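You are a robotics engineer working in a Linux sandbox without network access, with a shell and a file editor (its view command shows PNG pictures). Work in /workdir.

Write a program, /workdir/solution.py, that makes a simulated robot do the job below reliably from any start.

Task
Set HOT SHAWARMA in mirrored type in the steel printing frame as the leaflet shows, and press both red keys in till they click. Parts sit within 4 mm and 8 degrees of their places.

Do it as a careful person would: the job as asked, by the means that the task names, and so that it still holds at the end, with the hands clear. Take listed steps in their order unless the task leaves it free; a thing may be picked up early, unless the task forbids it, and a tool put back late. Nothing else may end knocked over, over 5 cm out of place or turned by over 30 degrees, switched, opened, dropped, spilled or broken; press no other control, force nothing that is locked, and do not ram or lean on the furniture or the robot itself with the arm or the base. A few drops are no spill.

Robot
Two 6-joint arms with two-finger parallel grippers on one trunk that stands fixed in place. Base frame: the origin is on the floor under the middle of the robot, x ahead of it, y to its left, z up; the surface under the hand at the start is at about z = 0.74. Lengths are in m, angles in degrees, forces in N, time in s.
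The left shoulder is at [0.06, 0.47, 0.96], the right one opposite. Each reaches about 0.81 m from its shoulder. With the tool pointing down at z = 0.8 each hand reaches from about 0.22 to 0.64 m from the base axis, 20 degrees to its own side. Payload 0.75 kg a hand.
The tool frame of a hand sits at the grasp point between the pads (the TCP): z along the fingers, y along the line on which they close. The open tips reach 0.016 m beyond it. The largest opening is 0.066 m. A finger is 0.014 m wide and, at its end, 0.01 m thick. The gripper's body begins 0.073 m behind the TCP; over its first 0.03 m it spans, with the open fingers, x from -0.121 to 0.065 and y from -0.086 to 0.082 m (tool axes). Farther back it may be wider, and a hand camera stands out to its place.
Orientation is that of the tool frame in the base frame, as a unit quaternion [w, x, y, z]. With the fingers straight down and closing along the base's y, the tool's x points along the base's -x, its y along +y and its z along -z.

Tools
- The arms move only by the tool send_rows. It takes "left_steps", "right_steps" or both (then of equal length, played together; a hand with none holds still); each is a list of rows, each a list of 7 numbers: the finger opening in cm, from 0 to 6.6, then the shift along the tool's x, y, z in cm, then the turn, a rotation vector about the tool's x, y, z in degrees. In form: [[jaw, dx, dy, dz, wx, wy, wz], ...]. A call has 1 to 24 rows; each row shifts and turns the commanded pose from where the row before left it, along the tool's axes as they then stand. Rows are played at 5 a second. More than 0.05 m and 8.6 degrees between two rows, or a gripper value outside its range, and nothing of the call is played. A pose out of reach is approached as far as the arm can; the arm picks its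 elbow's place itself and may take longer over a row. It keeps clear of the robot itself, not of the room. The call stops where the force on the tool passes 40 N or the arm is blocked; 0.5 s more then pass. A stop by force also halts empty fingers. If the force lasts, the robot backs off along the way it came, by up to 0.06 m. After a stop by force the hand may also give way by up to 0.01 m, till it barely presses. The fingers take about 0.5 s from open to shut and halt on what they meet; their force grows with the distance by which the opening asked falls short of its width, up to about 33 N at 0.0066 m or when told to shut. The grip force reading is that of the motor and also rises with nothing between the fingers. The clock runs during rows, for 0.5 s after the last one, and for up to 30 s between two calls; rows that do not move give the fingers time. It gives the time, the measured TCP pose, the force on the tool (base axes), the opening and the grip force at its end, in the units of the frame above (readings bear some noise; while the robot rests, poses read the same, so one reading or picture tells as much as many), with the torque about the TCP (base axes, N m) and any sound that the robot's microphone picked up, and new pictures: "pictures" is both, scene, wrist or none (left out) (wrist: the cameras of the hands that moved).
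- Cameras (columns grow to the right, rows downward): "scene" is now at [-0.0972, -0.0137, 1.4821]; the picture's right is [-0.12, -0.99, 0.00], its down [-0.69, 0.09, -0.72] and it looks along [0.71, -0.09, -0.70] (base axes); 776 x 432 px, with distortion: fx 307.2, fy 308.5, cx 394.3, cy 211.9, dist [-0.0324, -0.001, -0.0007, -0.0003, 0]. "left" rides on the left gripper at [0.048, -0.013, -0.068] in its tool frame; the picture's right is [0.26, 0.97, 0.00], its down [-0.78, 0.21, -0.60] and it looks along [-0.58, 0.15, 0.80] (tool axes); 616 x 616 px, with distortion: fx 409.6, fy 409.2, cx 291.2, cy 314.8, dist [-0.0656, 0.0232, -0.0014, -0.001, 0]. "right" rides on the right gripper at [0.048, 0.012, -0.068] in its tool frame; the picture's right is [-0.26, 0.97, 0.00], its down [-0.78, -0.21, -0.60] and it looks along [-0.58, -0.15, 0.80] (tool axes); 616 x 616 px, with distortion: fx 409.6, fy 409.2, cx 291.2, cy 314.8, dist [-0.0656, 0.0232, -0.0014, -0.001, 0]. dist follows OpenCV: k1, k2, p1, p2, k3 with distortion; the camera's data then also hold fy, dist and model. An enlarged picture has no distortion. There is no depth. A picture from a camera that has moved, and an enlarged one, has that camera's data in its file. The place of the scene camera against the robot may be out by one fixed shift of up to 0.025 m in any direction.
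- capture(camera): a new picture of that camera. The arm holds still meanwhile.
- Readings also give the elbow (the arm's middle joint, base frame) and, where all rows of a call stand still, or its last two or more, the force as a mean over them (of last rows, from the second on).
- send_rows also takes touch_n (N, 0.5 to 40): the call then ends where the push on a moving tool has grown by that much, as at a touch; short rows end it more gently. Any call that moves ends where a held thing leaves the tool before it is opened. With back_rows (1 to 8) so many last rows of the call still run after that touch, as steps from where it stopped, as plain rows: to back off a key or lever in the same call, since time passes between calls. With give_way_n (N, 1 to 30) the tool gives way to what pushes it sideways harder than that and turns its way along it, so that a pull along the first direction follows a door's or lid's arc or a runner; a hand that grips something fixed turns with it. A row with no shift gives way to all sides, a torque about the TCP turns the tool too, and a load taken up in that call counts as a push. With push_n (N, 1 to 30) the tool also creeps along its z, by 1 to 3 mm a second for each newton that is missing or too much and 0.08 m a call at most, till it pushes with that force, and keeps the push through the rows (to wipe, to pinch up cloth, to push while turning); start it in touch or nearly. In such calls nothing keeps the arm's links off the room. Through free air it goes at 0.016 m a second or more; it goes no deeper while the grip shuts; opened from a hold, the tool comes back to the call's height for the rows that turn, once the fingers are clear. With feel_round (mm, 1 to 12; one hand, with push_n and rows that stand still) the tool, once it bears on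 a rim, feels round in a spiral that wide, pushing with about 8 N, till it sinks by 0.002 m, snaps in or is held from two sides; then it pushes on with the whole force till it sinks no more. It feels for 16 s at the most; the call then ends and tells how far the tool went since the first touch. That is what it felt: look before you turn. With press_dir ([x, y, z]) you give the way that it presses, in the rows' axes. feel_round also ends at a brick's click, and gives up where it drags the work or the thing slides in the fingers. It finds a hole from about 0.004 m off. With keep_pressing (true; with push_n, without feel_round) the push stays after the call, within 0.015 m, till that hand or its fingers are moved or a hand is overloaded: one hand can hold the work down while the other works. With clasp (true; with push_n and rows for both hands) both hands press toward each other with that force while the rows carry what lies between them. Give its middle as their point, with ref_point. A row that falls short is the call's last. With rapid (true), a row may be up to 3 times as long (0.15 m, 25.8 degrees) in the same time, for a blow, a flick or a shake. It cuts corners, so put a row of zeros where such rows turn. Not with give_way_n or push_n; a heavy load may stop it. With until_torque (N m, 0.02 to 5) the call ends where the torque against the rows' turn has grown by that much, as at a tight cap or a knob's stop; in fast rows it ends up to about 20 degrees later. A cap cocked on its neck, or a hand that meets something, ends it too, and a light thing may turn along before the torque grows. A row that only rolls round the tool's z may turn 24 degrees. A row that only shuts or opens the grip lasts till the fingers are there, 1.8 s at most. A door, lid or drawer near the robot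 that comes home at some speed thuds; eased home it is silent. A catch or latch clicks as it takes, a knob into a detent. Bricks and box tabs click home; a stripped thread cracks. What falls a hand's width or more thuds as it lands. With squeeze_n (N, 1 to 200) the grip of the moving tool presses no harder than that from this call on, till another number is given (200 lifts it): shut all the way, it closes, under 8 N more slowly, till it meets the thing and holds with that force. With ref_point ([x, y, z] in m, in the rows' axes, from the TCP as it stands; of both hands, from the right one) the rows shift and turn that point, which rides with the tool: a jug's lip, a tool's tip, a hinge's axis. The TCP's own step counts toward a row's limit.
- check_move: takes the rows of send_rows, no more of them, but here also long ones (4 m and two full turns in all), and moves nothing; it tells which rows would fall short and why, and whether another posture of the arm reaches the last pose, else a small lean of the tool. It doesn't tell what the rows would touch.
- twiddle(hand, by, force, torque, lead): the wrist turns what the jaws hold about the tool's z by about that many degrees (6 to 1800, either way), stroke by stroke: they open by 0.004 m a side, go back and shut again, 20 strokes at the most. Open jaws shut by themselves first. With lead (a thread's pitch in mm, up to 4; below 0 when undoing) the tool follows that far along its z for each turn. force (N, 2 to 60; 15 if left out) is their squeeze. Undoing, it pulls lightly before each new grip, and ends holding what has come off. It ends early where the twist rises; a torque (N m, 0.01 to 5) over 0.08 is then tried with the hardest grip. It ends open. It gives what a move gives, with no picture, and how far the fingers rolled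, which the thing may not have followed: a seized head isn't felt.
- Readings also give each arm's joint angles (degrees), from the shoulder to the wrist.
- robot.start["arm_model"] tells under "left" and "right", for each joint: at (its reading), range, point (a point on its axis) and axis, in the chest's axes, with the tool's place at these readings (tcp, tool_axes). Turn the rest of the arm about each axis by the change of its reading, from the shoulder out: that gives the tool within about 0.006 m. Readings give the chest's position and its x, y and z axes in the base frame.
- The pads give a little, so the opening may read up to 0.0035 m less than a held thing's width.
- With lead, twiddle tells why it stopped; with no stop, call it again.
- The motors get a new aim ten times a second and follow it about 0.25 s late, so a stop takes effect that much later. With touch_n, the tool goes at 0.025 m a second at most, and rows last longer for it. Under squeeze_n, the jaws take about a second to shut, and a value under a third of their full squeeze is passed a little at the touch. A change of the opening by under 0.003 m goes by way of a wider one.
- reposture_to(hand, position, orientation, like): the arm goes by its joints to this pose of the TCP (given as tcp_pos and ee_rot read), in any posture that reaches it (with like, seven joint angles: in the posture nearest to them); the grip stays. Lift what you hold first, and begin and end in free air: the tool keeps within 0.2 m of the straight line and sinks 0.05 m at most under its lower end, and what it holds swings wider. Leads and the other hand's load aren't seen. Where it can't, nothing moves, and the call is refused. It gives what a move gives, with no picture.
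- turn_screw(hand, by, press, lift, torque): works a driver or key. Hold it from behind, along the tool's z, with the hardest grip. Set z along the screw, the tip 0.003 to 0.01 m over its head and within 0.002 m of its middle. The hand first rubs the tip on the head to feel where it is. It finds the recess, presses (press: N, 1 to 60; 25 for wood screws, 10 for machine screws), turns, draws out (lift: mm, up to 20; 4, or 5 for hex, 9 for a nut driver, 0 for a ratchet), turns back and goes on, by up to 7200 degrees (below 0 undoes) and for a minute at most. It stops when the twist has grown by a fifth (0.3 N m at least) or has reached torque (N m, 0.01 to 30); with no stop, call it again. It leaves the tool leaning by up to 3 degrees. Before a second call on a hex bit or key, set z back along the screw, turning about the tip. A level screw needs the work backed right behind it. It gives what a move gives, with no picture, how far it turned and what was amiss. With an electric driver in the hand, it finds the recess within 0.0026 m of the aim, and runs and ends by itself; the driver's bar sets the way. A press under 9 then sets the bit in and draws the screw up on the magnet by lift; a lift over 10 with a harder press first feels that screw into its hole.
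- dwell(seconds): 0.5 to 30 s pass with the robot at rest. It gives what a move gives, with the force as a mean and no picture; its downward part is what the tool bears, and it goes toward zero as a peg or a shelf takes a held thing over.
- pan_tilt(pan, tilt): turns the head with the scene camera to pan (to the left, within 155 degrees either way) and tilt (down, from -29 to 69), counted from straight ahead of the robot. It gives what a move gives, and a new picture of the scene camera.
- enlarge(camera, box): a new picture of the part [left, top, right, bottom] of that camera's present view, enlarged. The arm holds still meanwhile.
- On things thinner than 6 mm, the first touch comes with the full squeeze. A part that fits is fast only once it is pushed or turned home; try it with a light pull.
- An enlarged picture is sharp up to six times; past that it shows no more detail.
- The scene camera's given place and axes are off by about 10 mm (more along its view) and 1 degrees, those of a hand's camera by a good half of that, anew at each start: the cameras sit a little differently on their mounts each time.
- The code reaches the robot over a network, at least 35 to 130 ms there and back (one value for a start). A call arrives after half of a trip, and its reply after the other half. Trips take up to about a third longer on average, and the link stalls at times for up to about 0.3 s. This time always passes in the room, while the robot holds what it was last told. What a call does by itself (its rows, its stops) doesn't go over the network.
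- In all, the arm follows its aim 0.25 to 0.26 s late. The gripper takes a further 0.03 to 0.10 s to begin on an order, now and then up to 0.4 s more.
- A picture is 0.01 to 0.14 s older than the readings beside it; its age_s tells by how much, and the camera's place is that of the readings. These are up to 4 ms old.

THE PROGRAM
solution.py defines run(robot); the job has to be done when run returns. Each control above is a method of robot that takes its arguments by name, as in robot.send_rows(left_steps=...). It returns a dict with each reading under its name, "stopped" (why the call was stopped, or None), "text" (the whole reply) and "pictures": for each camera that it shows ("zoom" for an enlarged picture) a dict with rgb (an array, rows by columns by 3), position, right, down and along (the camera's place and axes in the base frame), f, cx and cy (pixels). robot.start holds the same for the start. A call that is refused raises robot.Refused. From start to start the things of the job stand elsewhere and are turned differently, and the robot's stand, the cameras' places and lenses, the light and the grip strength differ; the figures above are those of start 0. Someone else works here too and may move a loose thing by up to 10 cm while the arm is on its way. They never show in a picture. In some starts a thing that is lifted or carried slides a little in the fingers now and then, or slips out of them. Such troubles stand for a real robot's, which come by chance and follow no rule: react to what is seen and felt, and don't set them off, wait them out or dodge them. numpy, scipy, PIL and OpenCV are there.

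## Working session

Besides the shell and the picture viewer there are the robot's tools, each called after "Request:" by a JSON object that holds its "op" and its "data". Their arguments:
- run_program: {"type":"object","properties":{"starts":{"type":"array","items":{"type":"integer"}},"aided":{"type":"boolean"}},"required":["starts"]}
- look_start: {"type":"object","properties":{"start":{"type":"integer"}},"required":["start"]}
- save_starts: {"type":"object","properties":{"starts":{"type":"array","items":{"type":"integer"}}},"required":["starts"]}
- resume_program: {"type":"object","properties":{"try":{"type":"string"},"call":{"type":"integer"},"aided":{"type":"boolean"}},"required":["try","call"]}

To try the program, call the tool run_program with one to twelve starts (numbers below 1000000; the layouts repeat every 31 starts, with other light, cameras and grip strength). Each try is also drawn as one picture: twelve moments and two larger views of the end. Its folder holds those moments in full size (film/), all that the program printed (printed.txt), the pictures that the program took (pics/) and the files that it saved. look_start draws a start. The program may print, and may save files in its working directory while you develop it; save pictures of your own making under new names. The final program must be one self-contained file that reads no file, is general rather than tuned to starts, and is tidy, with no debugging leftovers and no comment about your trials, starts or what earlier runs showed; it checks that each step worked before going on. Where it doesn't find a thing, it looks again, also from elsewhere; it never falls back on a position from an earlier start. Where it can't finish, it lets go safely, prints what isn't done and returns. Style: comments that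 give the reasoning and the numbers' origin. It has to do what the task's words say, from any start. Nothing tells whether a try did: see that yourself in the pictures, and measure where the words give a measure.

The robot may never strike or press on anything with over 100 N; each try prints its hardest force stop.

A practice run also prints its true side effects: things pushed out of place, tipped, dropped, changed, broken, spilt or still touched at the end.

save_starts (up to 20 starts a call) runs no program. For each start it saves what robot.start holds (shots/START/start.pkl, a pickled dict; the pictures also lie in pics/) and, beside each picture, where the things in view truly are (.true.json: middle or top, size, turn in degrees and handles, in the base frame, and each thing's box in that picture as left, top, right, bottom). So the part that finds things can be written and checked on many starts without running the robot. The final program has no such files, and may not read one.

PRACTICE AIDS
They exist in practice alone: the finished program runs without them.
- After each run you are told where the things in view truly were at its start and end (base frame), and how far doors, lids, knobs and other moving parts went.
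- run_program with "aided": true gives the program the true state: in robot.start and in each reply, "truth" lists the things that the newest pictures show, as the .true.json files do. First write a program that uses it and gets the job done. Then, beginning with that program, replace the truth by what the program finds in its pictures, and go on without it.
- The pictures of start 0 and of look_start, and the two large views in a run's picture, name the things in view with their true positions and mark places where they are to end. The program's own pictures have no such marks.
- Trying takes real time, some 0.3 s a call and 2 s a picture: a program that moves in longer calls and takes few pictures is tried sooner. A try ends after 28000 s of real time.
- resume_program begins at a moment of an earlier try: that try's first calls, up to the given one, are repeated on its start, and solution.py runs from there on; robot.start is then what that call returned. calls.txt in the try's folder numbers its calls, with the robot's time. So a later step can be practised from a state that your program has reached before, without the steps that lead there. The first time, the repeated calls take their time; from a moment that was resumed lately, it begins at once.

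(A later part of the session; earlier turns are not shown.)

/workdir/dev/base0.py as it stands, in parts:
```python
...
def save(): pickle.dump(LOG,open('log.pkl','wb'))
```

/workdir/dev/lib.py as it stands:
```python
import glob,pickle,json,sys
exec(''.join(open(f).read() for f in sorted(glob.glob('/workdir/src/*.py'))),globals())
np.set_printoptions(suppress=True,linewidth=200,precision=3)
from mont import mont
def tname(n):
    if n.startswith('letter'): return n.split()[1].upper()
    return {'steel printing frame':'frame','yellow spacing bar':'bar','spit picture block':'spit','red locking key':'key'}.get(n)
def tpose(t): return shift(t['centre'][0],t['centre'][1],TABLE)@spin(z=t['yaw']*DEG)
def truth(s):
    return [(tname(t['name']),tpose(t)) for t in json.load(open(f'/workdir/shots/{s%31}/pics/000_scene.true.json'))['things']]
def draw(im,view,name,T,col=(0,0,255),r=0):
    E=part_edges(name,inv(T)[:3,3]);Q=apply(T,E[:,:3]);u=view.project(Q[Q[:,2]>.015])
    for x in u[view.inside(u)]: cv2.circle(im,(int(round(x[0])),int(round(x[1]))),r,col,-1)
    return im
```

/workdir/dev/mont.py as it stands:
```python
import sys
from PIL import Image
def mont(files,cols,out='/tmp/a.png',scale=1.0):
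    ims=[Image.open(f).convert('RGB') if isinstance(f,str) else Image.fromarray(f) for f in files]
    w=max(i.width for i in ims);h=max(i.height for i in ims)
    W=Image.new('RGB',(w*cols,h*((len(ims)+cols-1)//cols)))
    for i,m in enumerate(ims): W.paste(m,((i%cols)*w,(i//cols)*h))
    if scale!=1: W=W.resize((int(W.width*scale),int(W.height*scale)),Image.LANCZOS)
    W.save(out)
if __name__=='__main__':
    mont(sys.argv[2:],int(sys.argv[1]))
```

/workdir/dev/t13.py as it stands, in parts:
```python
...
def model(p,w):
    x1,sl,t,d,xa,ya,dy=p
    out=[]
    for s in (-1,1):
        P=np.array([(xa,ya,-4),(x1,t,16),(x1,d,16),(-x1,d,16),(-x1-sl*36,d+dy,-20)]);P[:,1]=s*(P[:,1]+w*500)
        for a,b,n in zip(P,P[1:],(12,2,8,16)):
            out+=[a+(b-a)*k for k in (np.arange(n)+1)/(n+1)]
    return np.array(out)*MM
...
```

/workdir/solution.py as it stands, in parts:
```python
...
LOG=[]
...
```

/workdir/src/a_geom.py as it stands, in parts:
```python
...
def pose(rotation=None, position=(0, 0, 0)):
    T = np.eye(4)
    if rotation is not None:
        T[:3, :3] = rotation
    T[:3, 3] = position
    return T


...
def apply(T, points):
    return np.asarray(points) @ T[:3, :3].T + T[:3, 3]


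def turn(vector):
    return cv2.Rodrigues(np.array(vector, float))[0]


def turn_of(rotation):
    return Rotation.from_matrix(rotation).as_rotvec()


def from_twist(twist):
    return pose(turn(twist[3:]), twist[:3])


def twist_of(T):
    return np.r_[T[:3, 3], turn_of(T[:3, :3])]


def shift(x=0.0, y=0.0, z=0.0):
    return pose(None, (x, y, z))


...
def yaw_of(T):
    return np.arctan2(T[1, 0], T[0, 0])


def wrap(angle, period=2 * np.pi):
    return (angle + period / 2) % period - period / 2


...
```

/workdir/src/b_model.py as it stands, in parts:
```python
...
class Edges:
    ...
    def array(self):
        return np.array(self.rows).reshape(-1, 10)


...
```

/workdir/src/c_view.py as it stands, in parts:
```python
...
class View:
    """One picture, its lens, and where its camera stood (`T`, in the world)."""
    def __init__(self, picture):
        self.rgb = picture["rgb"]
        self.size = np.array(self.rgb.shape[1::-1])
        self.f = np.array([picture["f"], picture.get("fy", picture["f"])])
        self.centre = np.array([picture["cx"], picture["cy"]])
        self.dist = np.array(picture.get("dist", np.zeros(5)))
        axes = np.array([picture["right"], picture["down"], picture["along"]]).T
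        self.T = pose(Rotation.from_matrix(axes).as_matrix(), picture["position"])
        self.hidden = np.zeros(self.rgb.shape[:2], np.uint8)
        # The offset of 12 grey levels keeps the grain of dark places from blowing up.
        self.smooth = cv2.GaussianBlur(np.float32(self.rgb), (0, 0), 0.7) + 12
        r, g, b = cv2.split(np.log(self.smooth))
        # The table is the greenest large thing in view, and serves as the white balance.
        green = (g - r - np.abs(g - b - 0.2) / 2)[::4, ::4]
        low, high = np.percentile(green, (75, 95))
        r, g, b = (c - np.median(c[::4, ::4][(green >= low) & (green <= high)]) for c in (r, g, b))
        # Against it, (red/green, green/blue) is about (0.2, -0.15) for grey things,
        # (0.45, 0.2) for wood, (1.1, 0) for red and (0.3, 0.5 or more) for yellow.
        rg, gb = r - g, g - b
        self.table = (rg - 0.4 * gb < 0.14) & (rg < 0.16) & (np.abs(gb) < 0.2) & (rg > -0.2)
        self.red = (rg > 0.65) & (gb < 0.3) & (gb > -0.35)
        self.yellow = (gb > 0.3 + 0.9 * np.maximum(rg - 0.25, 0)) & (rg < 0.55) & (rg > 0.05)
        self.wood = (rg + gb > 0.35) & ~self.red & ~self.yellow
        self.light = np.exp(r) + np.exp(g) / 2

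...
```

```bash
cd /workdir/dev; cat > t16.py <<'E'
from lib import *
from scipy.optimize import least_squares
K=[0,1,3,4,5,6]
class Kin:
    def __init__(s,m):
        s.at=np.radians(np.array(m['at'])[K]);s.pt=np.array(m['point'])[K]+[0,0,.96];s.ax=np.array(m['axis'])[K];s.ax/=np.linalg.norm(s.ax,axis=1)[:,None]
        s.T0=pose(Rotation.from_matrix(np.array(m['tool_axes']).T).as_matrix(),np.array(m['tcp'])+[0,0,.96])
    def fk(s,q):
        T=np.eye(4);A=[];P=[]
        for a,p,d in zip(s.ax,s.pt,q-s.at):
            A.append(T[:3,:3]@a);P.append(apply(T,p));R=turn(a*d);T=T@pose(R,p-R@p)
        return T@s.T0,np.array(A),np.array(P)
def grav(F,A,P):
    m=[(1,(P[1]+P[2])/2,.8),(2,(P[2]+P[4])/2,.9),(4,(P[4]+F[:3,3])/2,1.0)]
    return np.array([sum(A[j]@np.cross(c-P[j],[0,0,-9.8*w]) for k,c,w in m if k>=j) for j in range(6)])
U=np.r_[[MM]*3,[DEG]*3]
DATA=[]
for s in (1,9,11,13):
    st=pickle.load(open(f'../runs/007_start{s}/start.pkl','rb'));Ts,out=pickle.load(open(f'ba{s}.pkl','rb'))
    for side in('right','left'):
        k=Kin(st['arm_model'][side]);O=[o for o in out if o['side']==side]
        for o in O:
            o['q']=np.radians(np.array(o['r'][side+'_joint angles'])[K]);o['F'],o['A'],o['P']=k.fk(o['q']);o['tau']=grav(o['F'],o['A'],o['P'])
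        DATA.append((s,side,k,O))
def pred(k,o,x,use):
    dq=x[:6]*DEG
    if 'g' in use: dq=dq+x[18:24]*DEG*o['tau']/[1,5,3,.5,.5,.5]
    if 's' in use: dq=dq+x[24:30]*DEG*(o['q']-k.at)
    if 'c' in use: dq=dq+x[30:36]*DEG*np.sin(2*o['q'])+x[36:42]*DEG*np.cos(2*o['q'])
    F=k.fk(o['q']+dq)[0]@inv(o['F'])
    B=np.eye(4)
    if 'b' in use: B=shift(*k.pt[1])@from_twist(x[12:18]*U)@shift(*-k.pt[1])
    return B@F@o['given']@from_twist(x[6:12]*U)
PR=np.r_[[3]*6,8,8,12,.7,.7,.7,[3]*3,[.5]*3,[1]*6,[.7]*6,[.4]*12]
def err(k,o,x,use):
    C=pred(k,o,x,use);T=shift(0,0,.1)
    e=twist_of(inv(C@T)@o['C']@T);R=C[:3,:3];return np.r_[R@e[:3],R@e[3:]]/U
if __name__=='__main__':
  for use in ('','g','gb','gbs','gbsc'):
    print('==',use)
    for s,side,k,O in DATA:
        f=lambda x:np.r_[np.concatenate([err(k,o,x,use)/[.5,.5,.5,.15,.15,.15] for o in O]),x/PR]
        r=least_squares(f,np.zeros(42),loss='soft_l1',f_scale=2,max_nfev=12);x=r.x
        E=np.array([err(k,o,x,use) for o in O])
        print(s,side[0],len(O),'rms',(1.48*np.median(np.abs(E),0)).round(2),'off',x[:6].round(1),'mount',x[6:12].round(1),*(['g',x[18:24].round(1)] if use=='g' else []),*(['b',x[12:18].round(1)] if use=='gb' else []),*(['s',x[24:30].round(1)] if use=='gbs' else []))
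E
time python3 t16.py
```

```text
== 
1 r 13 rms [1.03 0.89 0.68 0.12 0.12 0.09] off [-0.2 -1.3  2.2  1.5 -3.  -2.9] mount [  2.9  -1.8 -19.   -0.1   0.2  -0. ]
1 l 13 rms [1.39 2.02 1.11 0.05 0.05 0.14] off [-0.5 -1.3  1.9  3.  -2.3 -0.4] mount [ 1.5 -4.7 -3.5 -1.   0.9 -0.3]
9 r 14 rms [0.97 0.2  1.09 0.09 0.18 0.11] off [-1.6 -0.2  0.1  3.7  1.2 -1.3] mount [-5.   5.3  5.   0.  -0.  -0. ]
9 l 13 rms [1.27 0.37 0.76 0.1  0.19 0.06] off [-0.3  0.  -0.3  0.6  0.5  3.2] mount [-0.5 -2.3  8.4  0.   0.2 -0.1]
11 r 16 rms [0.35 0.39 0.11 0.11 0.07 0.04] off [ 1.   0.1  0.2 -2.4 -0.6  0.6] mount [ 5.2 -7.9  0.4  0.  -0.2 -0.1]
11 l 14 rms [0.39 1.14 0.93 0.15 0.05 0.04] off [ 0.9 -0.4  0.9 -1.3 -1.8 -2. ] mount [ 8.7 -1.9  3.4 -0.4  0.5  0.4]
13 r 13 rms [1.96 1.17 1.36 0.1  0.11 0.14] off [ 0.8 -0.2 -1.2 -2.7  2.4  1. ] mount [-0.2 -2.  -8.7  0.  -0.3  0.7]
13 l 6 rms [0.45 0.58 0.32 0.04 0.12 0.07] off [-1.   0.1  0.3  1.9  1.   0. ] mount [ 4.9  1.  -1.  -0.2  0.1 -0. ]
== g
1 r 13 rms [0.62 1.93 0.3  0.1  0.26 0.25] off [-0.3 -4.   0.9  1.6 -2.  -1.6] mount [ 0.7 -7.  -9.8 -0.   0.9 -1. ] g [-0.   0.8  1.   1.8  0.5  0. ]
1 l 13 rms [1.01 1.2  0.83 0.11 0.13 0.06] off [-0.5 -2.2  0.5  2.9 -2.1  0.5] mount [ 2.6 -7.6 -1.4 -0.7  0.3  0.3] g [-0.   0.3  0.9  0.3  0.   0. ]
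9 r 14 rms [1.02 0.19 0.97 0.09 0.17 0.11] off [-1.6  0.2  0.2  3.7  1.2 -1.7] mount [-4.8  5.7  4.5  0.  -0.2  0.2] g [ 0.  -0.1 -0.1 -0.1 -0.2  0. ]
9 l 13 rms [1.23 0.35 0.44 0.08 0.21 0.05] off [-0.3 -0.9  0.8  0.6  0.6  3.2] mount [-0.5 -2.9  9.1  0.   0.2 -0.1] g [ 0.   0.5 -0.9  0.   0.2  0. ]
11 r 16 rms [0.23 0.4  0.1  0.11 0.08 0.04] off [ 0.9  0.   0.6 -2.4 -0.7  0.7] mount [ 5.2 -7.4 -0.3  0.1 -0.2 -0.2] g [ 0.   0.  -0.3 -0.2 -0.2  0. ]
11 l 14 rms [1.13 1.05 0.91 0.17 0.08 0.09] off [ 0.8 -0.1  0.3 -1.3 -2.1 -3.7] mount [ 6.8 -0.2  1.5 -0.4  1.4 -1. ] g [ 0.  -0.   0.4 -0.1 -0.4  0. ]
13 r 13 rms [0.37 0.68 0.4  0.06 0.12 0.07] off [ 0.6  0.8  0.6 -2.8  1.5  1.5] mount [ -0.    3.2 -16.1  -0.2   0.1   0.2] g [-0.  -0.  -1.2 -0.2  0.1  0. ]
13 l 6 rms [0.33 0.61 0.14 0.1  0.11 0.04] off [-1.   0.3 -0.2  1.8  1.   0.1] mount [ 4.9  0.6 -0.4 -0.2  0.  -0.1] g [ 0.  -0.2  0.4  0.1  0.3  0. ]
== gb
1 r 13 rms [0.95 1.75 0.45 0.17 0.1  0.11] off [-0.4  0.6 -1.4  1.5 -1.7 -2.5] mount [  1.4  -2.3 -20.1  -0.3   0.4  -0.3] b [-10.2  -4.4   3.   -0.8   0.7   0.1]
1 l 13 rms [0.15 0.3  0.24 0.09 0.07 0.05] off [-0.8 -0.1 -0.1  2.7 -1.7  0.1] mount [ 1.9 -3.9 -3.6 -0.7  0.5  0.2] b [-8.   3.8  0.8 -0.1  0.3  0. ]
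9 r 14 rms [0.29 0.18 0.29 0.09 0.08 0.06] off [-1.1 -0.2  0.   3.3  1.3 -0.8] mount [-4.3  5.2  4.8 -0.  -0.2  0. ] b [ 2.5 -3.9  0.4  0.1  0.6 -0. ]
9 l 13 rms [0.57 0.34 0.47 0.08 0.21 0.05] off [-0.1  0.7  0.5  0.4  0.5  3.4] mount [-0.6 -3.1  9.7  0.   0.3 -0. ] b [-0.8  3.3  3.8 -0.3  0.   0. ]
11 r 16 rms [0.18 0.31 0.16 0.1  0.08 0.03] off [ 0.7  0.2  0.7 -2.3 -0.6  0.3] mount [ 5.6 -7.6  0.   0.1 -0.2 -0.1] b [-1.9  0.4  0.9 -0.1 -0.   0. ]
11 l 14 rms [0.69 0.54 0.32 0.1  0.13 0.06] off [ 0.5 -0.2  0.1 -1.  -1.6 -3.4] mount [ 7.3 -0.9  2.5 -0.4  1.1 -0.5] b [-3.5  0.6 -0.6  0.4 -0.1 -0.1]
13 r 13 rms [0.12 0.18 0.22 0.02 0.08 0.05] off [ 0.9 -0.2  1.1 -2.9  1.3  1.9] mount [ -0.3   1.4 -15.8  -0.4   0.1   0.2] b [5.5 2.2 0.5 0.1 0.1 0. ]
13 l 6 rms [0.41 0.34 0.22 0.07 0.04 0.02] off [-0.7 -0.   0.3  1.8  1.1  0.1] mount [ 3.9  0.1 -0.2 -0.3  0.2 -0.2] b [1.9 2.  0.3 0.1 0.2 0. ]
== gbs
1 r 13 rms [2.74 0.71 0.53 0.25 0.25 0.21] off [ 0.1 -1.6  0.6  1.7 -1.8 -1.5] mount [  1.2  -9.2 -11.7   0.    0.9  -1. ] s [ 1.4  0.8 -0.  -0.5  0.2  0.1]
1 l 13 rms [0.29 0.45 0.29 0.09 0.11 0.11] off [-0.5 -0.6  0.6  2.7 -2.5  0. ] mount [ 1.1 -4.5 -2.7 -0.7  0.8 -0.1] s [ 0.9  0.2 -0.5  0.3 -0.5  0.2]
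9 r 14 rms [0.17 0.13 0.29 0.08 0.08 0.05] off [-1.  -0.3 -0.2  3.3  1.2 -0.6] mount [-4.3  4.6  5.7 -0.  -0.1 -0.1] s [ 0.3  0.1  0.  -0.  -0.2  0. ]
9 l 13 rms [0.57 0.28 0.45 0.08 0.16 0.17] off [-0.2  0.5  0.2  0.5  0.2  2.8] mount [-1.3  1.5  5.1  0.1  0.6 -0.5] s [0.4 0.2 0.2 0.2 0.4 0.2]
11 r 16 rms [0.23 0.3  0.15 0.08 0.07 0.04] off [ 0.7 -0.1  0.2 -2.3 -0.7  0.7] mount [ 5.2 -6.8 -0.8  0.1  0.1 -0.4] s [ 0.2 -0.1  0.1  0.  -0.1  0. ]
11 l 14 rms [0.16 0.47 0.22 0.1  0.06 0.09] off [ 0.5 -0.3  0.2 -1.  -1.7 -3.4] mount [ 7.7 -0.7  2.6 -0.4  1.  -0.4] s [ 0.2 -0.1  0.1  0.1 -0.   0. ]
13 r 13 rms [0.18 0.14 0.17 0.02 0.06 0.05] off [ 0.8  0.1  0.  -2.8  1.5  1.9] mount [ -0.1   1.3 -15.4  -0.4   0.1   0.2] s [0.1 0.3 0.3 0.  0.1 0. ]
13 l 6 rms [0.23 0.27 0.28 0.05 0.04 0.03] off [-0.5 -0.1  0.8  1.8  1.   0.5] mount [ 4.3 -1.   0.7 -0.3  0.1  0. ] s [ 0.1  0.  -0.1 -0.  -0.1  0. ]
== gbsc
1 r 13 rms [2.76 3.56 1.23 0.21 0.19 0.17] off [-0.2 -0.8  0.9  0.5 -1.2 -1.3] mount [ 0.4 -1.7 -1.5 -0.1  1.1 -1.2]
1 l 13 rms [0.14 0.17 0.21 0.08 0.08 0.04] off [-0.9 -0.3  0.3  2.7 -1.8  0.2] mount [ 1.9 -4.1 -3.2 -0.7  0.5  0.3]
9 r 14 rms [0.21 0.13 0.29 0.07 0.08 0.06] off [-1.  -0.4 -0.1  3.1  1.3 -0.6] mount [-4.3  4.4  5.8 -0.  -0.1 -0.1]
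9 l 13 rms [0.69 0.74 0.46 0.13 0.19 0.2 ] off [-0.2  0.3  0.1  0.3 -0.1  2.6] mount [-1.1  1.9  2.7  0.   1.  -1. ]
11 r 16 rms [2.01 2.95 0.25 0.1  0.15 0.06] off [ 0.6  0.1  0.1 -1.3 -0.9  1.2] mount [ 1.8 -2.  -1.3  0.2  0.1 -0.3]
11 l 14 rms [0.17 0.12 0.19 0.07 0.04 0.05] off [ 0.3 -0.1 -0.6 -1.  -1.4 -2.6] mount [ 8.4 -1.2  3.5 -0.4  0.3  0.4]
13 r 13 rms [0.16 0.2  0.15 0.02 0.06 0.06] off [ 0.8  0.3 -0.1 -2.9  1.4  1.9] mount [ -0.1   1.3 -15.5  -0.4   0.1   0.2]
13 l 6 rms [0.37 0.3  0.28 0.04 0.04 0.04] off [-0.7 -0.   0.6  1.7  1.   0.2] mount [ 4.1 -0.2  0.2 -0.3  0.1 -0.1]
real	2m30.792s
user	3m12.618s
sys	0m0.209s
```

```bash
cd /workdir/dev; cat > t17.py <<'E'
from lib import *
SH={'l':np.array([.06,.47,.96]),'r':np.array([.06,-.47,.96])}
def need(p,ax,sh,R=.59):
    # signed lean along ax (wrist moves to +ax)
    ok=[]
    for t in range(-50,51,1):
        w=np.r_[p[:2],.755]+.216*(np.cos(t*DEG)*UP+np.sin(t*DEG)*ax)
        if np.linalg.norm(w-sh)<R: ok.append(t)
    return ok
rows=[['spit','H','O','T','spit','key'],list('SHAWARMA')+['key']]
for s in range(16):
    tr=truth(s);F=[T for n,T in tr if n=='frame'][0];out=[]
    slots={}
    for r,y in zip(rows,(LINE_Y,-LINE_Y)):
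        x=BED_HALF[0]
        for n in r:
            slots.setdefault(n,[]).append(F@shift(x-SIZE[n][0]/2,y));x-=SIZE[n][0]
    slots['bar']=[F]
    for n,T in tr:
        if n=='frame': continue
        best=99;direct=99
        for a,sh in SH.items():
            for k in (0,1):
                if k==1 and n=='bar': continue
                ok=need(T[:3,3],T[:3,k],sh)
                if ok: best=min(best,min(map(abs,ok)))
                if k==0:
                    for S in slots[n]:
                        for sg in ((1,-1) if n in SAME_BOTH_WAYS or n=='spit' else (1,)):
                            o2=set(ok)&set(need(S[:3,3],sg*S[:3,0],sh))
                            if o2: direct=min(direct,min(map(abs,o2)))
        if direct>0: out.append(f'{n}:{best}/{direct}')
    print(s,F[:2,3],round(yaw_of(F)/DEG),' '.join(out))
E
python3 t17.py
```

```text
0 [ 0.322 -0.143] -89 H:5/46 spit:8/14 S:11/11 A:19/19 R:0/15 A:0/3
1 [ 0.324 -0.026] -89 O:33/39 S:0/11 H:21/21 A:6/26 A:5/5 R:18/99 M:8/8
2 [ 0.306 -0.186] -84 T:33/44 spit:15/99 W:8/13 A:3/6 R:8/25 A:11/25 key:0/8
3 [ 0.294 -0.147] -87 O:20/99 S:0/23 H:22/31 W:15/15 R:0/16 M:0/7 A:0/1
4 [ 0.302 -0.081] -106 spit:12/99 O:1/12 spit:2/3 S:0/22 A:6/8 R:15/22 A:28/28
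5 [0.324 0.061] -90 bar:0/1 spit:31/31 A:22/22 R:0/4
6 [ 0.29  -0.069] -90 H:36/36 O:1/4 S:0/19 H:0/9 W:20/22 M:8/99
7 [ 0.292 -0.033] -102 T:3/5 spit:7/20 A:13/32 R:17/20 M:28/28
8 [ 0.273 -0.052] -86 H:34/41 S:0/13 W:1/1 R:12/99 M:8/99
9 [0.31  0.005] -90 O:4/9 S:0/1 M:27/99 key:10/27
10 [0.345 0.011] -99 T:3/3 S:25/25 W:39/39 M:36/99 A:18/26 key:16/16
11 [ 0.285 -0.039] -89 H:13/13 O:9/10 H:42/42 A:10/11
12 [0.346 0.037] 113 T:7/7 S:0/28 H:8/8 A:19/19 W:14/99 A:25/25 key:0/2
13 [ 0.271 -0.135] -93 spit:0/6 spit:10/10 H:0/2 A:9/99 W:44/99 key:45/45
14 [0.304 0.017] -92 spit:7/7 S:2/4 H:19/19 W:10/10 A:39/99
15 [ 0.268 -0.059] -88 H:0/3 S:8/8 H:0/3 A:31/31 R:8/13 M:17/17
```

```bash
cd /workdir/dev; cat > t18.py <<'E'
from lib import *
from t16 import Kin,grav,K
def rd(r,side):
    q=r[side+'_ee_rot'];return pose(Rotation.from_quat([*q[1:],q[0]]).as_matrix(),r[side+'_tcp_pos'])
def ik(k,T,q):
    for i in range(6):
        F,A,P=k.fk(q);J=np.c_[np.cross(A,F[:3,3]-P),A].T
        q=q+np.linalg.solve(J,np.r_[T[:3,3]-F[:3,3],turn_of(T[:3,:3]@F[:3,:3].T)])
    return q,F,A,P,J
for s in (1,9,11,13):
    st=pickle.load(open(f'../runs/007_start{s}/start.pkl','rb'));L=pickle.load(open(f'../runs/007_start{s}/log.pkl','rb'))
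    for side in('right','left'):
        k=Kin(st['arm_model'][side]);prev=rd(st,side);rows=[];y=[];mis=[]
        for e in L:
            if e['side']!=side or 'pic' in e: continue
            C=pose(e['R'],e['p']);q0=np.radians(np.array(e['r'][side+'_joint angles'])[K]);qa,F,A,P,J=ik(k,rd(e['r'],side),q0);qc=ik(k,C,qa)[0]
            mis.append(np.linalg.norm(k.fk(q0)[0][:3,3]-F[:3,3]))
            d=twist_of(inv(prev)@C);Cb=pose(C[:3,:3]@turn(-.1*d[3:]),C[:3,3]-.1*(C[:3,3]-prev[:3,3]));dq=(qc-ik(k,Cb,qc)[0])/DEG;prev=C
            tau=grav(F,A,P);Ji=np.linalg.inv(J);r0=C[:3,3]-st[side+'_tcp_pos']
            G=Ji@np.block([[np.eye(3),-np.cross(r0,np.eye(3),axisb=0,axisc=0)],[np.zeros((3,3)),np.eye(3)]])
            for j in range(6):
                if abs(dq[j])>.15:
                    r=np.zeros(24);r[j]=np.sign(dq[j]);r[6+j]=-tau[j];r[12+j]=np.sign(dq[j])*abs(tau[j]);r[18:]=G[j]*np.r_[[MM/DEG]*3,[1]*3];rows.append(r);y.append((qc-qa)[j]/DEG)
        X=np.array(rows);y=np.array(y);lam=np.diag(1/np.r_[[1]*6,[.5]*6,[.001,.05,.001,.001,.001,.001],[3]*3,[.5]*3]**2)*.01;w=np.ones(len(y))
        for it in range(8):
            p=np.linalg.solve(X.T@(X*w[:,None])+lam,X.T@(w*y));e=y-X@p;w=1/(1+(e/.15)**2)
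        print(s,side[0],len(y),'h',p[:6].round(2),'sag',p[7:11].round(2),'hl',p[13].round(3),'init',p[18:].round(1),'res',np.array([np.std(e[X[:,j]!=0]) for j in range(6)]).round(2),'model mm',round(np.max(mis)*1e3,1))
print(tau)
E
python3 t18.py
```

```text
1 r 112 h [0.24 0.83 0.49 0.28 0.12 0.43] sag [0.15 0.05 0.66 0.61] hl -0.004 init [-0.5  0.3 -9.1 -1.1  0.7  0. ] res [0.16 0.21 0.27 0.18 0.18 0.23] model mm 0.9
1 l 121 h [0.31 0.19 0.52 0.16 0.23 0.43] sag [0.12 0.14 0.13 0.1 ] hl 0.066 init [-1.4  2.2 -6.4  0.6  0.9  0. ] res [0.13 0.17 0.34 0.22 0.21 0.26] model mm 0.8
9 r 110 h [0.22 0.59 0.55 0.28 0.11 0.42] sag [0.13 0.13 0.84 0.65] hl 0.026 init [ 0.5 -0.  -8.9 -1.2  0.5  0.1] res [0.07 0.47 0.31 0.09 0.25 0.15] model mm 0.7
9 l 118 h [0.22 0.17 0.57 0.19 0.21 0.46] sag [0.13 0.15 0.27 0.07] hl 0.078 init [-0.8  0.6 -5.7  0.9  0.6  0.1] res [0.15 0.19 0.39 0.15 0.31 0.16] model mm 0.8
11 r 107 h [0.21 0.2  0.56 0.04 0.25 0.37] sag [ 0.11  0.1   0.03 -0.12] hl 0.073 init [-0.7 -0.5 -5.4 -0.7  0.5 -0.1] res [0.13 0.33 0.31 0.19 0.23 0.18] model mm 0.7
11 l 115 h [0.29 0.07 0.44 0.21 0.18 0.43] sag [0.1  0.15 0.07 0.67] hl 0.072 init [-1.3  0.9 -5.8  0.9  0.6  0.2] res [0.16 0.2  0.33 0.11 0.24 0.17] model mm 1.0
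13 r 118 h [0.3  0.57 0.63 0.14 0.08 0.4 ] sag [0.09 0.11 0.09 0.56] hl 0.013 init [ 0.1  0.1 -5.7 -0.1  0.9 -0. ] res [0.11 0.28 0.25 0.11 0.24 0.22] model mm 0.9
13 l 109 h [0.22 0.71 0.61 0.33 0.21 0.44] sag [ 0.12  0.1  -0.11 -0.35] hl 0.011 init [ 0.4 -0.6 -8.3  1.   0.6 -0.1] res [0.11 0.71 1.78 0.26 0.84 0.31] model mm 1.1
[ 0.     3.113  4.207 -0.022 -0.007  0.   ]
```

```bash
cd /workdir; cat > src/e_arm.py <<'E'


# ----------------------------------------------------------------------------
# An arm: where it truly is, and how to bring it somewhere in spite of its soft joints
# ----------------------------------------------------------------------------

DOWN = np.diag([-1.0, 1.0, -1.0])    # the tool's axes with the fingers down, at heading 0
WRIST = 0.2                          # from the wrist's centre to the TCP
STRETCH = 0.601                      # from shoulder to wrist: 5 mm short of a straight elbow
WIDEST = 66 * MM


def hand_pose(position, heading, lean=(0, 0, 0)):
    return pose(turn(lean) @ turn(heading * UP) @ DOWN, position)


def lean_of(T):
    return np.cross(-UP, T[:3, 2]) / np.sinc(np.arccos(np.clip(-T[2, 2], -1, 1)) / np.pi)


def heading_of(T):
    return yaw_of(turn(-lean_of(T)) @ T[:3, :3] @ DOWN)


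class Chain:
    """The six joints of an arm, as the robot describes them."""

    def __init__(self, model, chest):
        self.joints = [i for i, axis in enumerate(model["axis"]) if any(axis)]
        self.rest, self.range = (np.array(model[key])[self.joints] * DEG for key in ("at", "range"))
        self.points = apply(chest, np.array(model["point"])[self.joints])
        self.axes = np.array([chest[:3, :3] @ model["axis"][i] / np.linalg.norm(model["axis"][i]) for i in self.joints])
        self.tool = chest @ pose(Rotation.from_matrix(np.transpose(model["tool_axes"])).as_matrix(), model["tcp"])
        self.shoulder = self.points[1]

    def forward(self, q):
        """The tool's pose, its Jacobian, and gravity's torque on each joint."""
        T, axes, points = np.eye(4), np.zeros((6, 3)), np.zeros((6, 3))
        for j, angle in enumerate(q - self.rest):
            axes[j], points[j] = T[:3, :3] @ self.axes[j], apply(T, self.points[j])
            R = turn(self.axes[j] * angle)
            T = T @ pose(R, self.points[j] - R @ self.points[j])
        T = T @ self.tool
        # Upper arm, forearm and hand are taken as 9 N each, at their middles.
        middles = (points[[1, 2, 4]] + (points[2], points[4], T[:3, 3])) / 2
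        levers = (middles - points[:, None]) * (np.array([1, 2, 5]) >= np.arange(6)[:, None])[..., None]
        torque = (axes * np.cross(levers.sum(1), -9 * UP)).sum(1)
        return T, np.c_[np.cross(axes, T[:3, 3] - points), axes].T, torque

    def to_wrist(self, T):
        return T[:3, 3] - WRIST * T[:3, 2] - self.shoulder

    def bearing(self, T):
        """The direction in which the arm points, and the hand's heading against that."""
        x, y, _ = self.to_wrist(T)
        return np.array([np.arctan2(y, x), wrap(heading_of(T) - np.arctan2(y, x))])

    def inverse(self, T, q=None):
        if q is None:
            q = self.rest.copy()
            q[[0, 5]] += (self.bearing(T) - self.bearing(self.tool)) * np.sign(self.axes[[0, 5], 2])
        for _ in range(15):
            F, J, _ = self.forward(q)
            miss = np.r_[T[:3, 3] - F[:3, 3], turn_of(T[:3, :3] @ F[:3, :3].T)]
            if np.abs(miss).max() < 1e-6:
                break
            q = q + np.clip(np.linalg.solve(J.T @ J + 1e-6 * np.eye(6), J.T @ miss), -0.4, 0.4)
        return q

    def way(self, start, goal, pace):
        """Poses from start to goal, a row apart. The hand turns the way that its wrist can."""
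        headings = [self.bearing(T).sum() for T in (start, goal)]
        ends = np.array([np.r_[T[:3, 3], h, lean_of(T)] for T, h in zip((start, goal), headings)])
        change = ends[1] - ends[0]
        count = int(max(np.linalg.norm(change[:3]) / pace, np.linalg.norm(change[3:]) / (7 * DEG))) + 1
        return [hand_pose(p[:3], p[3], p[4:]) for p in np.linspace(*ends, count + 1)[1:]]


class Arm:
    # The unknown errors, by their likely size: the joints' zeros, their bending per N m,
    # the place of the stand, and the camera's seat on the hand (most along its view).
    DOUBT = np.r_[np.array([1.5, 1.5, 1.5, 3, 3, 3]) * DEG, np.array([0.01, 0.1, 0.15, 0.6, 0.6, 0.01]) * DEG,
                  np.array([6, 6, 3]) * MM, np.array([0.4, 0.4, 0.4]) * DEG,
                  np.array([6, 6, 12]) * MM, np.array([0.6, 0.6, 0.6]) * DEG]
    # Measured lag of each joint behind its aim: droop per N m, and friction to either side.
    DROOP = 0.12 * DEG
    FRICTION = np.array([0.25, 0.55, 0.45, 0.18, 0.35, 0.42]) * DEG

    def __init__(self, robot, side):
        start = robot.start
        self.robot, self.side = robot, side
        self.chain = Chain(start["arm_model"][side], pose(np.transpose(start["chest axes"]), start["chest position"]))
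        self.errors = np.zeros(len(self.DOUBT))
        self.slack = np.zeros(6)    # how far each joint's aim leads it, within its friction
        self.opening = WIDEST
        self.note(start)
        self.seat = inv(self.read) @ View(start["pictures"][side]).given

    def note(self, reply):
        w, x, y, z = reply[self.side + "_ee_rot"]
        self.read = pose(Rotation.from_quat((x, y, z, w)).as_matrix(), reply[self.side + "_tcp_pos"])
        self.q = self.chain.inverse(self.read, np.array(reply[self.side + "_joint angles"])[self.chain.joints] * DEG)
        self.width, self.force = reply[self.side + "_width"], np.array(reply[self.side + "_ft_force"])

    def true(self, q, errors=None):
        """The tool's true pose at these joint readings."""
        errors = self.errors if errors is None else errors
        bent = q + errors[:6] + errors[6:12] * self.chain.forward(q)[2]
        return shift(*self.chain.shoulder) @ from_twist(errors[12:18]) @ shift(*-self.chain.shoulder) @ self.chain.forward(bent)[0]

    @property
    def tool(self):
        return self.true(self.q)

    def mount(self, errors=None):
        """The camera's pose in the tool's axes."""
        return self.seat @ from_twist((self.errors if errors is None else errors)[18:])

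    def camera(self, view, errors=None):
        return self.true(view.q, errors) @ self.mount(errors)

    def joints_for(self, T, q=None):
        """The joint readings at which the tool is truly at T."""
        q = self.q if q is None else q
        for _ in range(3):
            q = self.chain.inverse(self.chain.forward(q)[0] @ inv(self.true(q)) @ T, q)
        return q

    def aim(self, q, slack):
        return q + slack - self.DROOP * self.chain.forward(q)[2]

    def send(self, rows, **options):
        reply = self.robot.send_rows(**{self.side + "_steps": np.array(rows).tolist()}, **options)
        self.note(reply)
        return reply

    def follow(self, poses, rest=0, **options):
        """Takes the tool through true poses. Each joint's aim leads it by its friction, the way it has to turn."""
        while True:
            q, slack = self.q, self.slack
            first = aim = self.aim(q, slack)
            rows, sent = [], 0
            for T in poses:
                goal = self.joints_for(T, q)
                # A joint is not turned round for less than 0.15 mm at the fingers.
                matters = np.abs(goal - q) * np.array([0.5, 0.5, 0.35, 0.2, 0.2, 0.03]) > 0.15 * MM
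                lead = np.where(matters, np.sign(goal - q) * self.FRICTION, slack)
                step = twist_of(inv(self.chain.forward(aim)[0]) @ self.chain.forward(self.aim(goal, lead))[0])
                parts = int(max(np.linalg.norm(step[:3]) / 0.049, np.linalg.norm(step[3:]) / (8.5 * DEG))) + 1
                if len(rows) + parts + rest > 24 and rows:
                    break
                for k in range(parts):
                    rows.append(np.r_[self.opening * 100, turn(-step[3:] * k / parts) @ step[:3] * 100 / parts, step[3:] / DEG / parts])
                q, slack, aim, sent = goal, lead, self.aim(goal, lead), sent + 1
            poses = poses[sent:]
            reply = self.send(rows + [np.r_[self.opening * 100, np.zeros(6)]] * (0 if poses else rest), **options)
            self.slack = np.clip(aim - self.aim(self.q, 0), -self.FRICTION, self.FRICTION)
            if reply["stopped"] or not poses:
                return reply

    def go(self, *goals, pace=0.04, **options):
        poses = [self.tool]
        for goal in goals:
            poses += self.chain.way(poses[-1], goal, pace)
        return self.follow(poses[1:], **options)

    def miss(self, goal, point=(0, 0, TIP)):
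        return apply(self.tool, point) - apply(goal, point)
E
python3 - <<'E'
p='/workdir/src/c_view.py';s=open(p).read()
s=s.replace('''        self.T = pose(Rotation.from_matrix(axes).as_matrix(), picture["position"])
''','''        self.T = self.given = pose(Rotation.from_matrix(axes).as_matrix(), picture["position"])
''')
open(p,'w').write(s)
E
cat > dev/mk.sh <<'E'
#!/bin/bash
# builds solution.py from src, plus an optional experiment file
cd /workdir; cat src/*.py $1 > solution.py; python3 -c "import ast;ast.parse(open('solution.py').read())"
E
chmod +x dev/mk.sh
cat > dev/x1.py <<'E'

def run(robot):
    import pickle,time
    np.set_printoptions(suppress=True,linewidth=200,precision=2)
    rng=np.random.default_rng(1);LOG=[]
    for side,sg in(('right',-1),('left',1)):
        a=Arm(robot,side)
        snd=a.send
        def send(rows,**o):
            q0,s0=a.q,a.slack;r=snd(rows,**o);LOG.append(dict(side=a.side,q0=q0,s0=s0,rows=np.array(rows),q=a.q,F=a.force,goal=a.joints_for(G),t=r['time_s']));return r
        a.send=send
        for base in (hand_pose((.33,.1*sg,.85),sg*-90*DEG),hand_pose((.34,-.02*sg,.85),sg*90*DEG),hand_pose((.5,.03*sg,.86),sg*-45*DEG,np.array([-sg*.7,-.7,0])*25*DEG)):
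            for i in range(6):
                sc=[0,5,2,1,0,0][i]
                G=shift(*rng.normal(size=3)*sc*MM)@base if i<4 else shift(z=-.015 if i==4 else .015)@G
                out=[]
                for k in range(3):
                    r=a.go(G,pace=.04 if i==0 else .005,rest=k%2)
                    out.append(a.miss(G)*1000)
                print(side,i,*out,r['stopped'])
        G=hand_pose((.3,.52*sg,1.02),0);a.go(G)
    pickle.dump((LOG,robot.start['arm_model']),open('log.pkl','wb'))
E
dev/mk.sh dev/x1.py
```

```text
(no output)
```

Request:
{"op": "run_program", "data": {"starts": [1,9], "aided": true}}

```text
start 1: the program ran to its end; ended at 142 s after 112 calls; force stops 0; side effects: none; picture: runs/008_start1/film.png
truly, at the start (base frame, m): steel printing frame middle [0.324, -0.026, 0.749], turned -89.0 degrees; yellow spacing bar middle [0.352, -0.187, 0.746], turned 15.0 degrees; spit picture block middle [0.483, 0.144, 0.752], turned 68.0 degrees; letter h block middle [0.562, -0.23, 0.752], turned 47.0 degrees; letter o block middle [0.592, -0.01, 0.752], turned -59.0 degrees; letter t block middle [0.495, -0.166, 0.752], turned -5.0 degrees; spit picture block middle [0.283, 0.162, 0.752], turned -156.0 degrees; letter s block middle [0.424, 0.112, 0.752], turned -2.0 degrees; letter h block middle [0.538, 0.008, 0.752], turned -47.0 degrees; letter a block middle [0.566, 0.131, 0.752], turned -140.0 degrees; letter w block middle [0.414, -0.042, 0.752], turned 176.0 degrees; letter a block middle [0.57, -0.138, 0.752], turned -145.0 degrees; letter r block middle [0.632, 0.175, 0.752], turned -175.0 degrees; letter m block middle [0.475, 0.022, 0.752], turned -89.0 degrees; letter a block middle [0.373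, 0.175, 0.752], turned 71.0 degrees; red locking key middle [0.416, 0.043, 0.75], turned -31.0 degrees
truly, at the end (base frame, m): steel printing frame middle [0.249, -0.059, 0.749], turned -91.0 degrees; yellow spacing bar middle [0.352, -0.187, 0.746], turned 15.0 degrees; spit picture block middle [0.483, 0.144, 0.752], turned 68.0 degrees; letter h block middle [0.562, -0.23, 0.752], turned 47.0 degrees; letter o block middle [0.592, -0.01, 0.752], turned -59.0 degrees; letter t block middle [0.495, -0.166, 0.752], turned -5.0 degrees; spit picture block middle [0.283, 0.162, 0.752], turned -156.0 degrees; letter s block middle [0.424, 0.112, 0.752], turned -2.0 degrees; letter h block middle [0.538, 0.008, 0.752], turned -47.0 degrees; letter a block middle [0.566, 0.131, 0.752], turned -140.0 degrees; letter w block middle [0.414, -0.042, 0.752], turned 176.0 degrees; letter a block middle [0.57, -0.138, 0.752], turned -145.0 degrees; letter r block middle [0.632, 0.175, 0.752], turned -175.0 degrees; letter m block middle [0.475, 0.022, 0.752], turned -89.0 degrees; letter a block middle [0.373, 0.175, 0.752], turned 71.0 degrees; red locking key middle [0.416, 0.043, 0.75], turned -31.0 degrees
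2.6 ] None
right 1 [-0.63 -0.47 -0.13] [2.17 2.63 1.07] [-1.13 -0.33  0.07] None
right 2 [1.96 1.67 1.37] [ 0.72 -0.86  0.37] [-0.99 -1.08 -0.53] None
right 3 [-0.37  0.79 -1.75] [-1.06 -1.04 -0.75] [0.57 0.94 0.25] None
right 4 [1.8  0.65 2.05] [ 0.04 -1.25 -0.45] [ 1.63  0.94 -0.35] None
right 5 [-1.12 -0.54 -2.95] [-0.23  1.05  1.35] [ 0.5   1.61 -0.15] None
right 0 [1.25 0.2  3.  ] [1.09 2.98 3.  ] [-2.3  -2.06 -2.1 ] None
right 1 [0.83 1.37 0.76] [0.4  0.8  0.56] [-0.53  0.82 -1.44] None
right 2 [ 0.24 -1.05 -6.02] [-1.92 -1.22 -2.31] [-0.34  1.15  2.58] None
right 3 [ 0.3  -0.83  6.09] [2.03 1.32 2.79] [-0.87 -0.88 -0.51] None
right 4 [-0.05  0.98 -1.11] [-1.14 -2.31 -8.51] [-0.86 -3.47 -5.2 ] None
right 5 [-0.77 -2.03 -0.11] [-0.33  2.99  0.49] [-0.49 -0.22  1.69] None
right 0 [-0.07 -0.27  2.12] [-0.97 -0.71  1.77] [ 0.42 -0.1   0.11] None
right 1 [-2.16 -1.   -4.55] [-2.43 -1.48 -4.37] [1.37 1.22 0.86] None
right 2 [0.79 0.31 6.69] [1.72 0.72 1.71] [-1.23 -1.44 -1.43] None
right 3 [-0.11  0.26 -2.15] [-0.27  0.44 -0.18] [ 0.32  1.04 -0.41] None
right 4 [1.99 0.74 3.81] [-0.29 -1.   -0.69] [-0.88  0.07 -1.17] None
right 5 [-1.4  -1.41 -7.17] [0.01 1.67 1.29] [-0.74  0.36  0.64] None
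left 0 [ 1.05  0.9  -0.7 ] [-0.25 -1.   -0.9 ] [-2.57  0.97 -2.5 ] None
left 1 [-1.41  1.65  0.52] [ 0.38 -0.93  0.42] [-1.24  1.73 -1.08] None
left 2 [-1.03  0.1  -3.  ] [-0.7   1.83 -0.4 ] [ 1.17 -0.88  0.6 ] None
left 3 [ 1.37 -1.05  1.01] [-0.52  2.58  1.11] [ 0.18 -0.9   1.11] None
left 4 [ 1.4  -1.67  1.21] [-1.21  2.32 -0.79] [ 1.23  0.23 -0.29] None
left 5 [-0.42  0.73 -1.69] [-0.22  0.13  0.41] [ 0.37 -1.65  0.91] None
left 0 [ 0.4  -0.25  1.7 ] [ 0.55 -2.64  1.6 ] [-2.54  3.18 -3.6 ] None
left 1 [ 0.22  1.7  -5.89] [-0.11  1.59 -1.49] [-0.93  0.81 -1.29] None
left 2 [-3.26 -1.89  6.87] [ 1.61 -2.06  1.07] [ 2.15  0.12 -0.23] None
left 3 [ 1.77 -0.25 -1.49] [-0.48  0.78 -4.49] [-1.13 -0.25 -0.89] None
left 4 [ 1.08 -0.66  4.92] [-1.65  2.31 -0.89] [-0.26 -1.47  0.01] None
left 5 [-1.14  1.71 -5.38] [ 2.31 -0.85  0.71] [ 2.43 -2.85  3.22] None
left 0 [-1.87  1.1  -1.82] [-2.33  1.63 -1.95] [2.1  1.47 2.91] None
left 1 [ 2.05 -1.55 -2.11] [-1.04 -0.26 -0.  ] [-0.86 -0.56  0.06] None
left 2 [-1.26 -0.06  6.11] [ 1.42 -1.47  1.98] [1.66 1.24 0.12] None
left 3 [-0.86  2.21 -3.48] [ 1.91 -1.19  0.54] [-1.39  0.06 -2.34] None
left 4 [ 0.5  -1.69  6.67] [ 0.22  0.78 -1.08] [-1.23  1.9  -3.27] None
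left 5 [-1.15  0.02 -8.31] [ 2.5  -1.61  5.28] [-0.64  0.03 -0.78] None

start 9: the program ran to its end; ended at 137 s after 112 calls; force stops 0; side effects: none; picture: runs/008_start9/film.png
truly, at the start (base frame, m): steel printing frame middle [0.31, 0.005, 0.749], turned -90.0 degrees; yellow spacing bar middle [0.347, -0.17, 0.746], turned 1.0 degrees; spit picture block middle [0.554, 0.252, 0.752], turned 62.0 degrees; letter h block middle [0.41, -0.12, 0.752], turned 128.0 degrees; letter o block middle [0.451, -0.013, 0.752], turned -64.0 degrees; letter t block middle [0.253, -0.121, 0.752], turned 92.0 degrees; spit picture block middle [0.296, 0.197, 0.752], turned -113.0 degrees; letter s block middle [0.355, 0.18, 0.752], turned -117.0 degrees; letter h block middle [0.501, -0.227, 0.752], turned -21.0 degrees; letter a block middle [0.356, 0.241, 0.752], turned -41.0 degrees; letter w block middle [0.557, -0.187, 0.752], turned -49.0 degrees; letter a block middle [0.424, -0.216, 0.752], turned 62.0 degrees; letter r block middle [0.402, -0.06, 0.752], turned -78.0 degrees; letter m block middle [0.584, 0.064, 0.752], turned -165.0 degrees; letter a block middle [0.406, 0.115, 0.752], turned 133.0 degrees; red locking key middle [0.521, 0.052, 0.75], turned -156.0 degrees
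truly, at the end (base frame, m): steel printing frame middle [0.31, 0.005, 0.749], turned -90.0 degrees; yellow spacing bar middle [0.347, -0.17, 0.746], turned 1.0 degrees; spit picture block middle [0.554, 0.252, 0.752], turned 62.0 degrees; letter h block middle [0.41, -0.12, 0.752], turned 128.0 degrees; letter o block middle [0.451, -0.013, 0.752], turned -64.0 degrees; letter t block middle [0.253, -0.121, 0.752], turned 92.0 degrees; spit picture block middle [0.296, 0.197, 0.752], turned -113.0 degrees; letter s block middle [0.355, 0.18, 0.752], turned -117.0 degrees; letter h block middle [0.501, -0.227, 0.752], turned -21.0 degrees; letter a block middle [0.356, 0.241, 0.752], turned -41.0 degrees; letter w block middle [0.557, -0.187, 0.752], turned -49.0 degrees; letter a block middle [0.424, -0.216, 0.752], turned 62.0 degrees; letter r block middle [0.402, -0.06, 0.752], turned -78.0 degrees; letter m block middle [0.584, 0.064, 0.752], turned -165.0 degrees; letter a block middle [0.406, 0.115, 0.752], turned 133.0 degrees; red locking key middle [0.521, 0.052, 0.75], turned -156.0 degrees
1.7 ] None
right 1 [-0.01 -0.65  0.47] [1.85 1.95 0.97] [ 0.07 -0.23  1.37] None
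right 2 [ 0.24  1.25 -0.13] [-0.3  -0.88 -0.43] [ 0.02 -0.51 -0.13] None
right 3 [-2.03  1.63 -0.65] [ 1.27  2.14 -1.55] [-1.7  -1.84 -1.84] None
right 4 [1.73 1.08 3.25] [-0.15 -1.33 -1.25] [-2.46 -1.14 -1.25] None
right 5 [-2.38 -0.21 -3.24] [1.72 0.58 2.65] [ 0.47 -0.41  2.55] None
right 0 [ 0.75 -1.    2.1 ] [ 0.75  0.99 -1.5 ] [ 0.14 -0.19  1.1 ] None
right 1 [ 0.07  1.22 -0.24] [-0.26  0.02 -1.24] [1.03 0.52 1.36] None
right 2 [ 0.94 -0.41 -3.52] [-1.64 -0.43 -0.02] [-2.16 -0.55  0.18] None
right 3 [0.12 1.1  5.59] [ 0.93  0.65 -0.51] [ 1.58 -0.34 -0.71] None
right 4 [-0.28  0.2   0.99] [-1.71 -2.03 -2.91] [ 0.64  1.42 -1.71] None
right 5 [-0.17 -0.78 -5.01] [0.15 0.34 0.09] [0.78 1.55 1.19] None
right 0 [-0.74 -0.12  2.35] [-0.48 -2.45  0.46] [0.7  0.32 0.84] None
right 1 [-1.72  0.55 -4.22] [-1.8  -0.02 -1.74] [ 0.73  0.47 -0.47] None
right 2 [-0.73 -0.31  3.88] [ 0.2  -0.3   1.36] [1.42 2.2  0.5 ] None
right 3 [-1.07 -2.6  -6.25] [2.08 1.59 0.19] [-0.97  0.7   0.84] None
right 4 [2.87 2.03 8.87] [-0.73 -1.24 -1.02] [-1.    0.41 -1.47] None
right 5 [-2.37 -1.62 -8.06] [-1.24  1.25  0.3 ] [1.81 1.05 4.02] None
left 0 [-0.35 -0.8  -0.7 ] [-0.18 -0.57 -2.8 ] [-0.65  1.29 -1.9 ] None
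left 1 [0.15 0.34 3.22] [ 0.5  -1.16 -1.38] [-0.81 -0.3  -1.38] None
left 2 [-1.32 -0.24 -2.7 ] [1.58 0.99 0.6 ] [-0.52  1.11  0.7 ] None
left 3 [ 0.65 -0.34 -0.29] [-1.53  1.71  0.51] [0.73 0.5  0.61] None
left 4 [ 0.99 -0.97  3.11] [ 0.33  1.82 -1.39] [-0.32 -0.56 -0.99] None
left 5 [-1.35  0.98 -3.19] [-0.1  -0.88  0.51] [ 0.57  0.14 -0.39] None
left 0 [-2.39 -0.21  0.9 ] [-1.13  0.62 -5.5 ] [-1.47  2.2  -0.5 ] None
left 1 [ 0.27  1.71 -3.19] [-1.42  1.66 -0.49] [ 0.41 -1.33  0.41] None
left 2 [-0.41  0.5   3.97] [ 0.14 -0.46  0.87] [ 0.32 -1.57 -0.33] None
left 3 [ 1.27 -0.05 -4.69] [-0.75  1.81 -2.49] [-0.36 -0.33 -0.89] None
left 4 [ 1.18 -3.2   9.72] [-1.83  0.05 -1.79] [-0.92  2.23 -1.98] None
left 5 [-0.74  3.74 -7.18] [ 1.41 -1.    1.91] [ 0.29 -1.76  1.41] None
left 0 [-1.61  0.18 -0.93] [ 1.07 -1.45  3.04] [ 0.16 -0.94  2.23] None
left 1 [-0.28 -0.37 -2.51] [-0.84 -0.51 -0.15] [-1.08 -1.3  -0.14] None
left 2 [-1.11  1.54  5.03] [0.38 0.22 1.17] [ 1.36 -0.31  1.7 ] None
left 3 [-0.42  0.72 -4.04] [-0.61  0.34 -2.17] [-0.58 -1.98  0.94] None
left 4 [ 2.12 -0.94  7.19] [-1.58  1.29 -1.65] [ 1.12  0.28 -0.48] None
left 5 [-2.08  1.03 -7.69] [-0.9  -1.1  -0.03] [ 0.71 -1.51  2.45] None
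```

```bash
cd /workdir/dev; cat > t19.py <<'E'
from lib import *
import PIL.Image as I,PIL.ImageDraw as Dr
def plot(series,out='/tmp/a.png',w=1700,h=200):
    im=I.new('RGB',(w,h*len(series)),'white');d=Dr.Draw(im)
    for i,S in enumerate(series):
        for s,c in zip(S,('red','blue','green','black')):
            xs=np.linspace(30,w-10,len(s));ys=h*(i+.5)-np.clip(s,-1.6,1.6)*h/3.2
            d.line(list(zip(xs,ys)),fill=c)
            for x,y in zip(xs,ys): d.ellipse((x-2,y-2,x+2,y+2),fill=c)
        for k in(-1,-.5,0,.5,1): d.line((0,h*(i+.5)-k*h/3.2,w,h*(i+.5)-k*h/3.2),fill=(220,220,220) if k else (150,150,150))
        d.line((0,h*i,w,h*i),fill='black')
    im.save(out)
if __name__=='__main__':
    L,am=pickle.load(open('../runs/008_start9/log.pkl','rb'));side='right'
    ch=Chain(am[side],shift(z=.96));L=[e for e in L if e['side']==side]
    C=shift(z=.006)@ch.forward(L[0]['q0'])[0];qc=[];qa=[]
    for e in L:
        for r in e['rows']: C=C@from_twist(np.r_[r[1:4]/100,r[4:]*DEG])
        qc.append(ch.inverse(C,e['q']));qa.append(e['q'])
    qc=np.array(qc)[:-1]/DEG;qa=np.array(qa)[:-1]/DEG
    dc=np.diff(qc,axis=0,prepend=qc[:1]);da=np.diff(qa,axis=0,prepend=qa[:1])
    plot([(dc[:,j],da[:,j],(qc-qa)[:,j]) for j in range(6)])
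E
python3 t19.py
```

```text
(no output)
```

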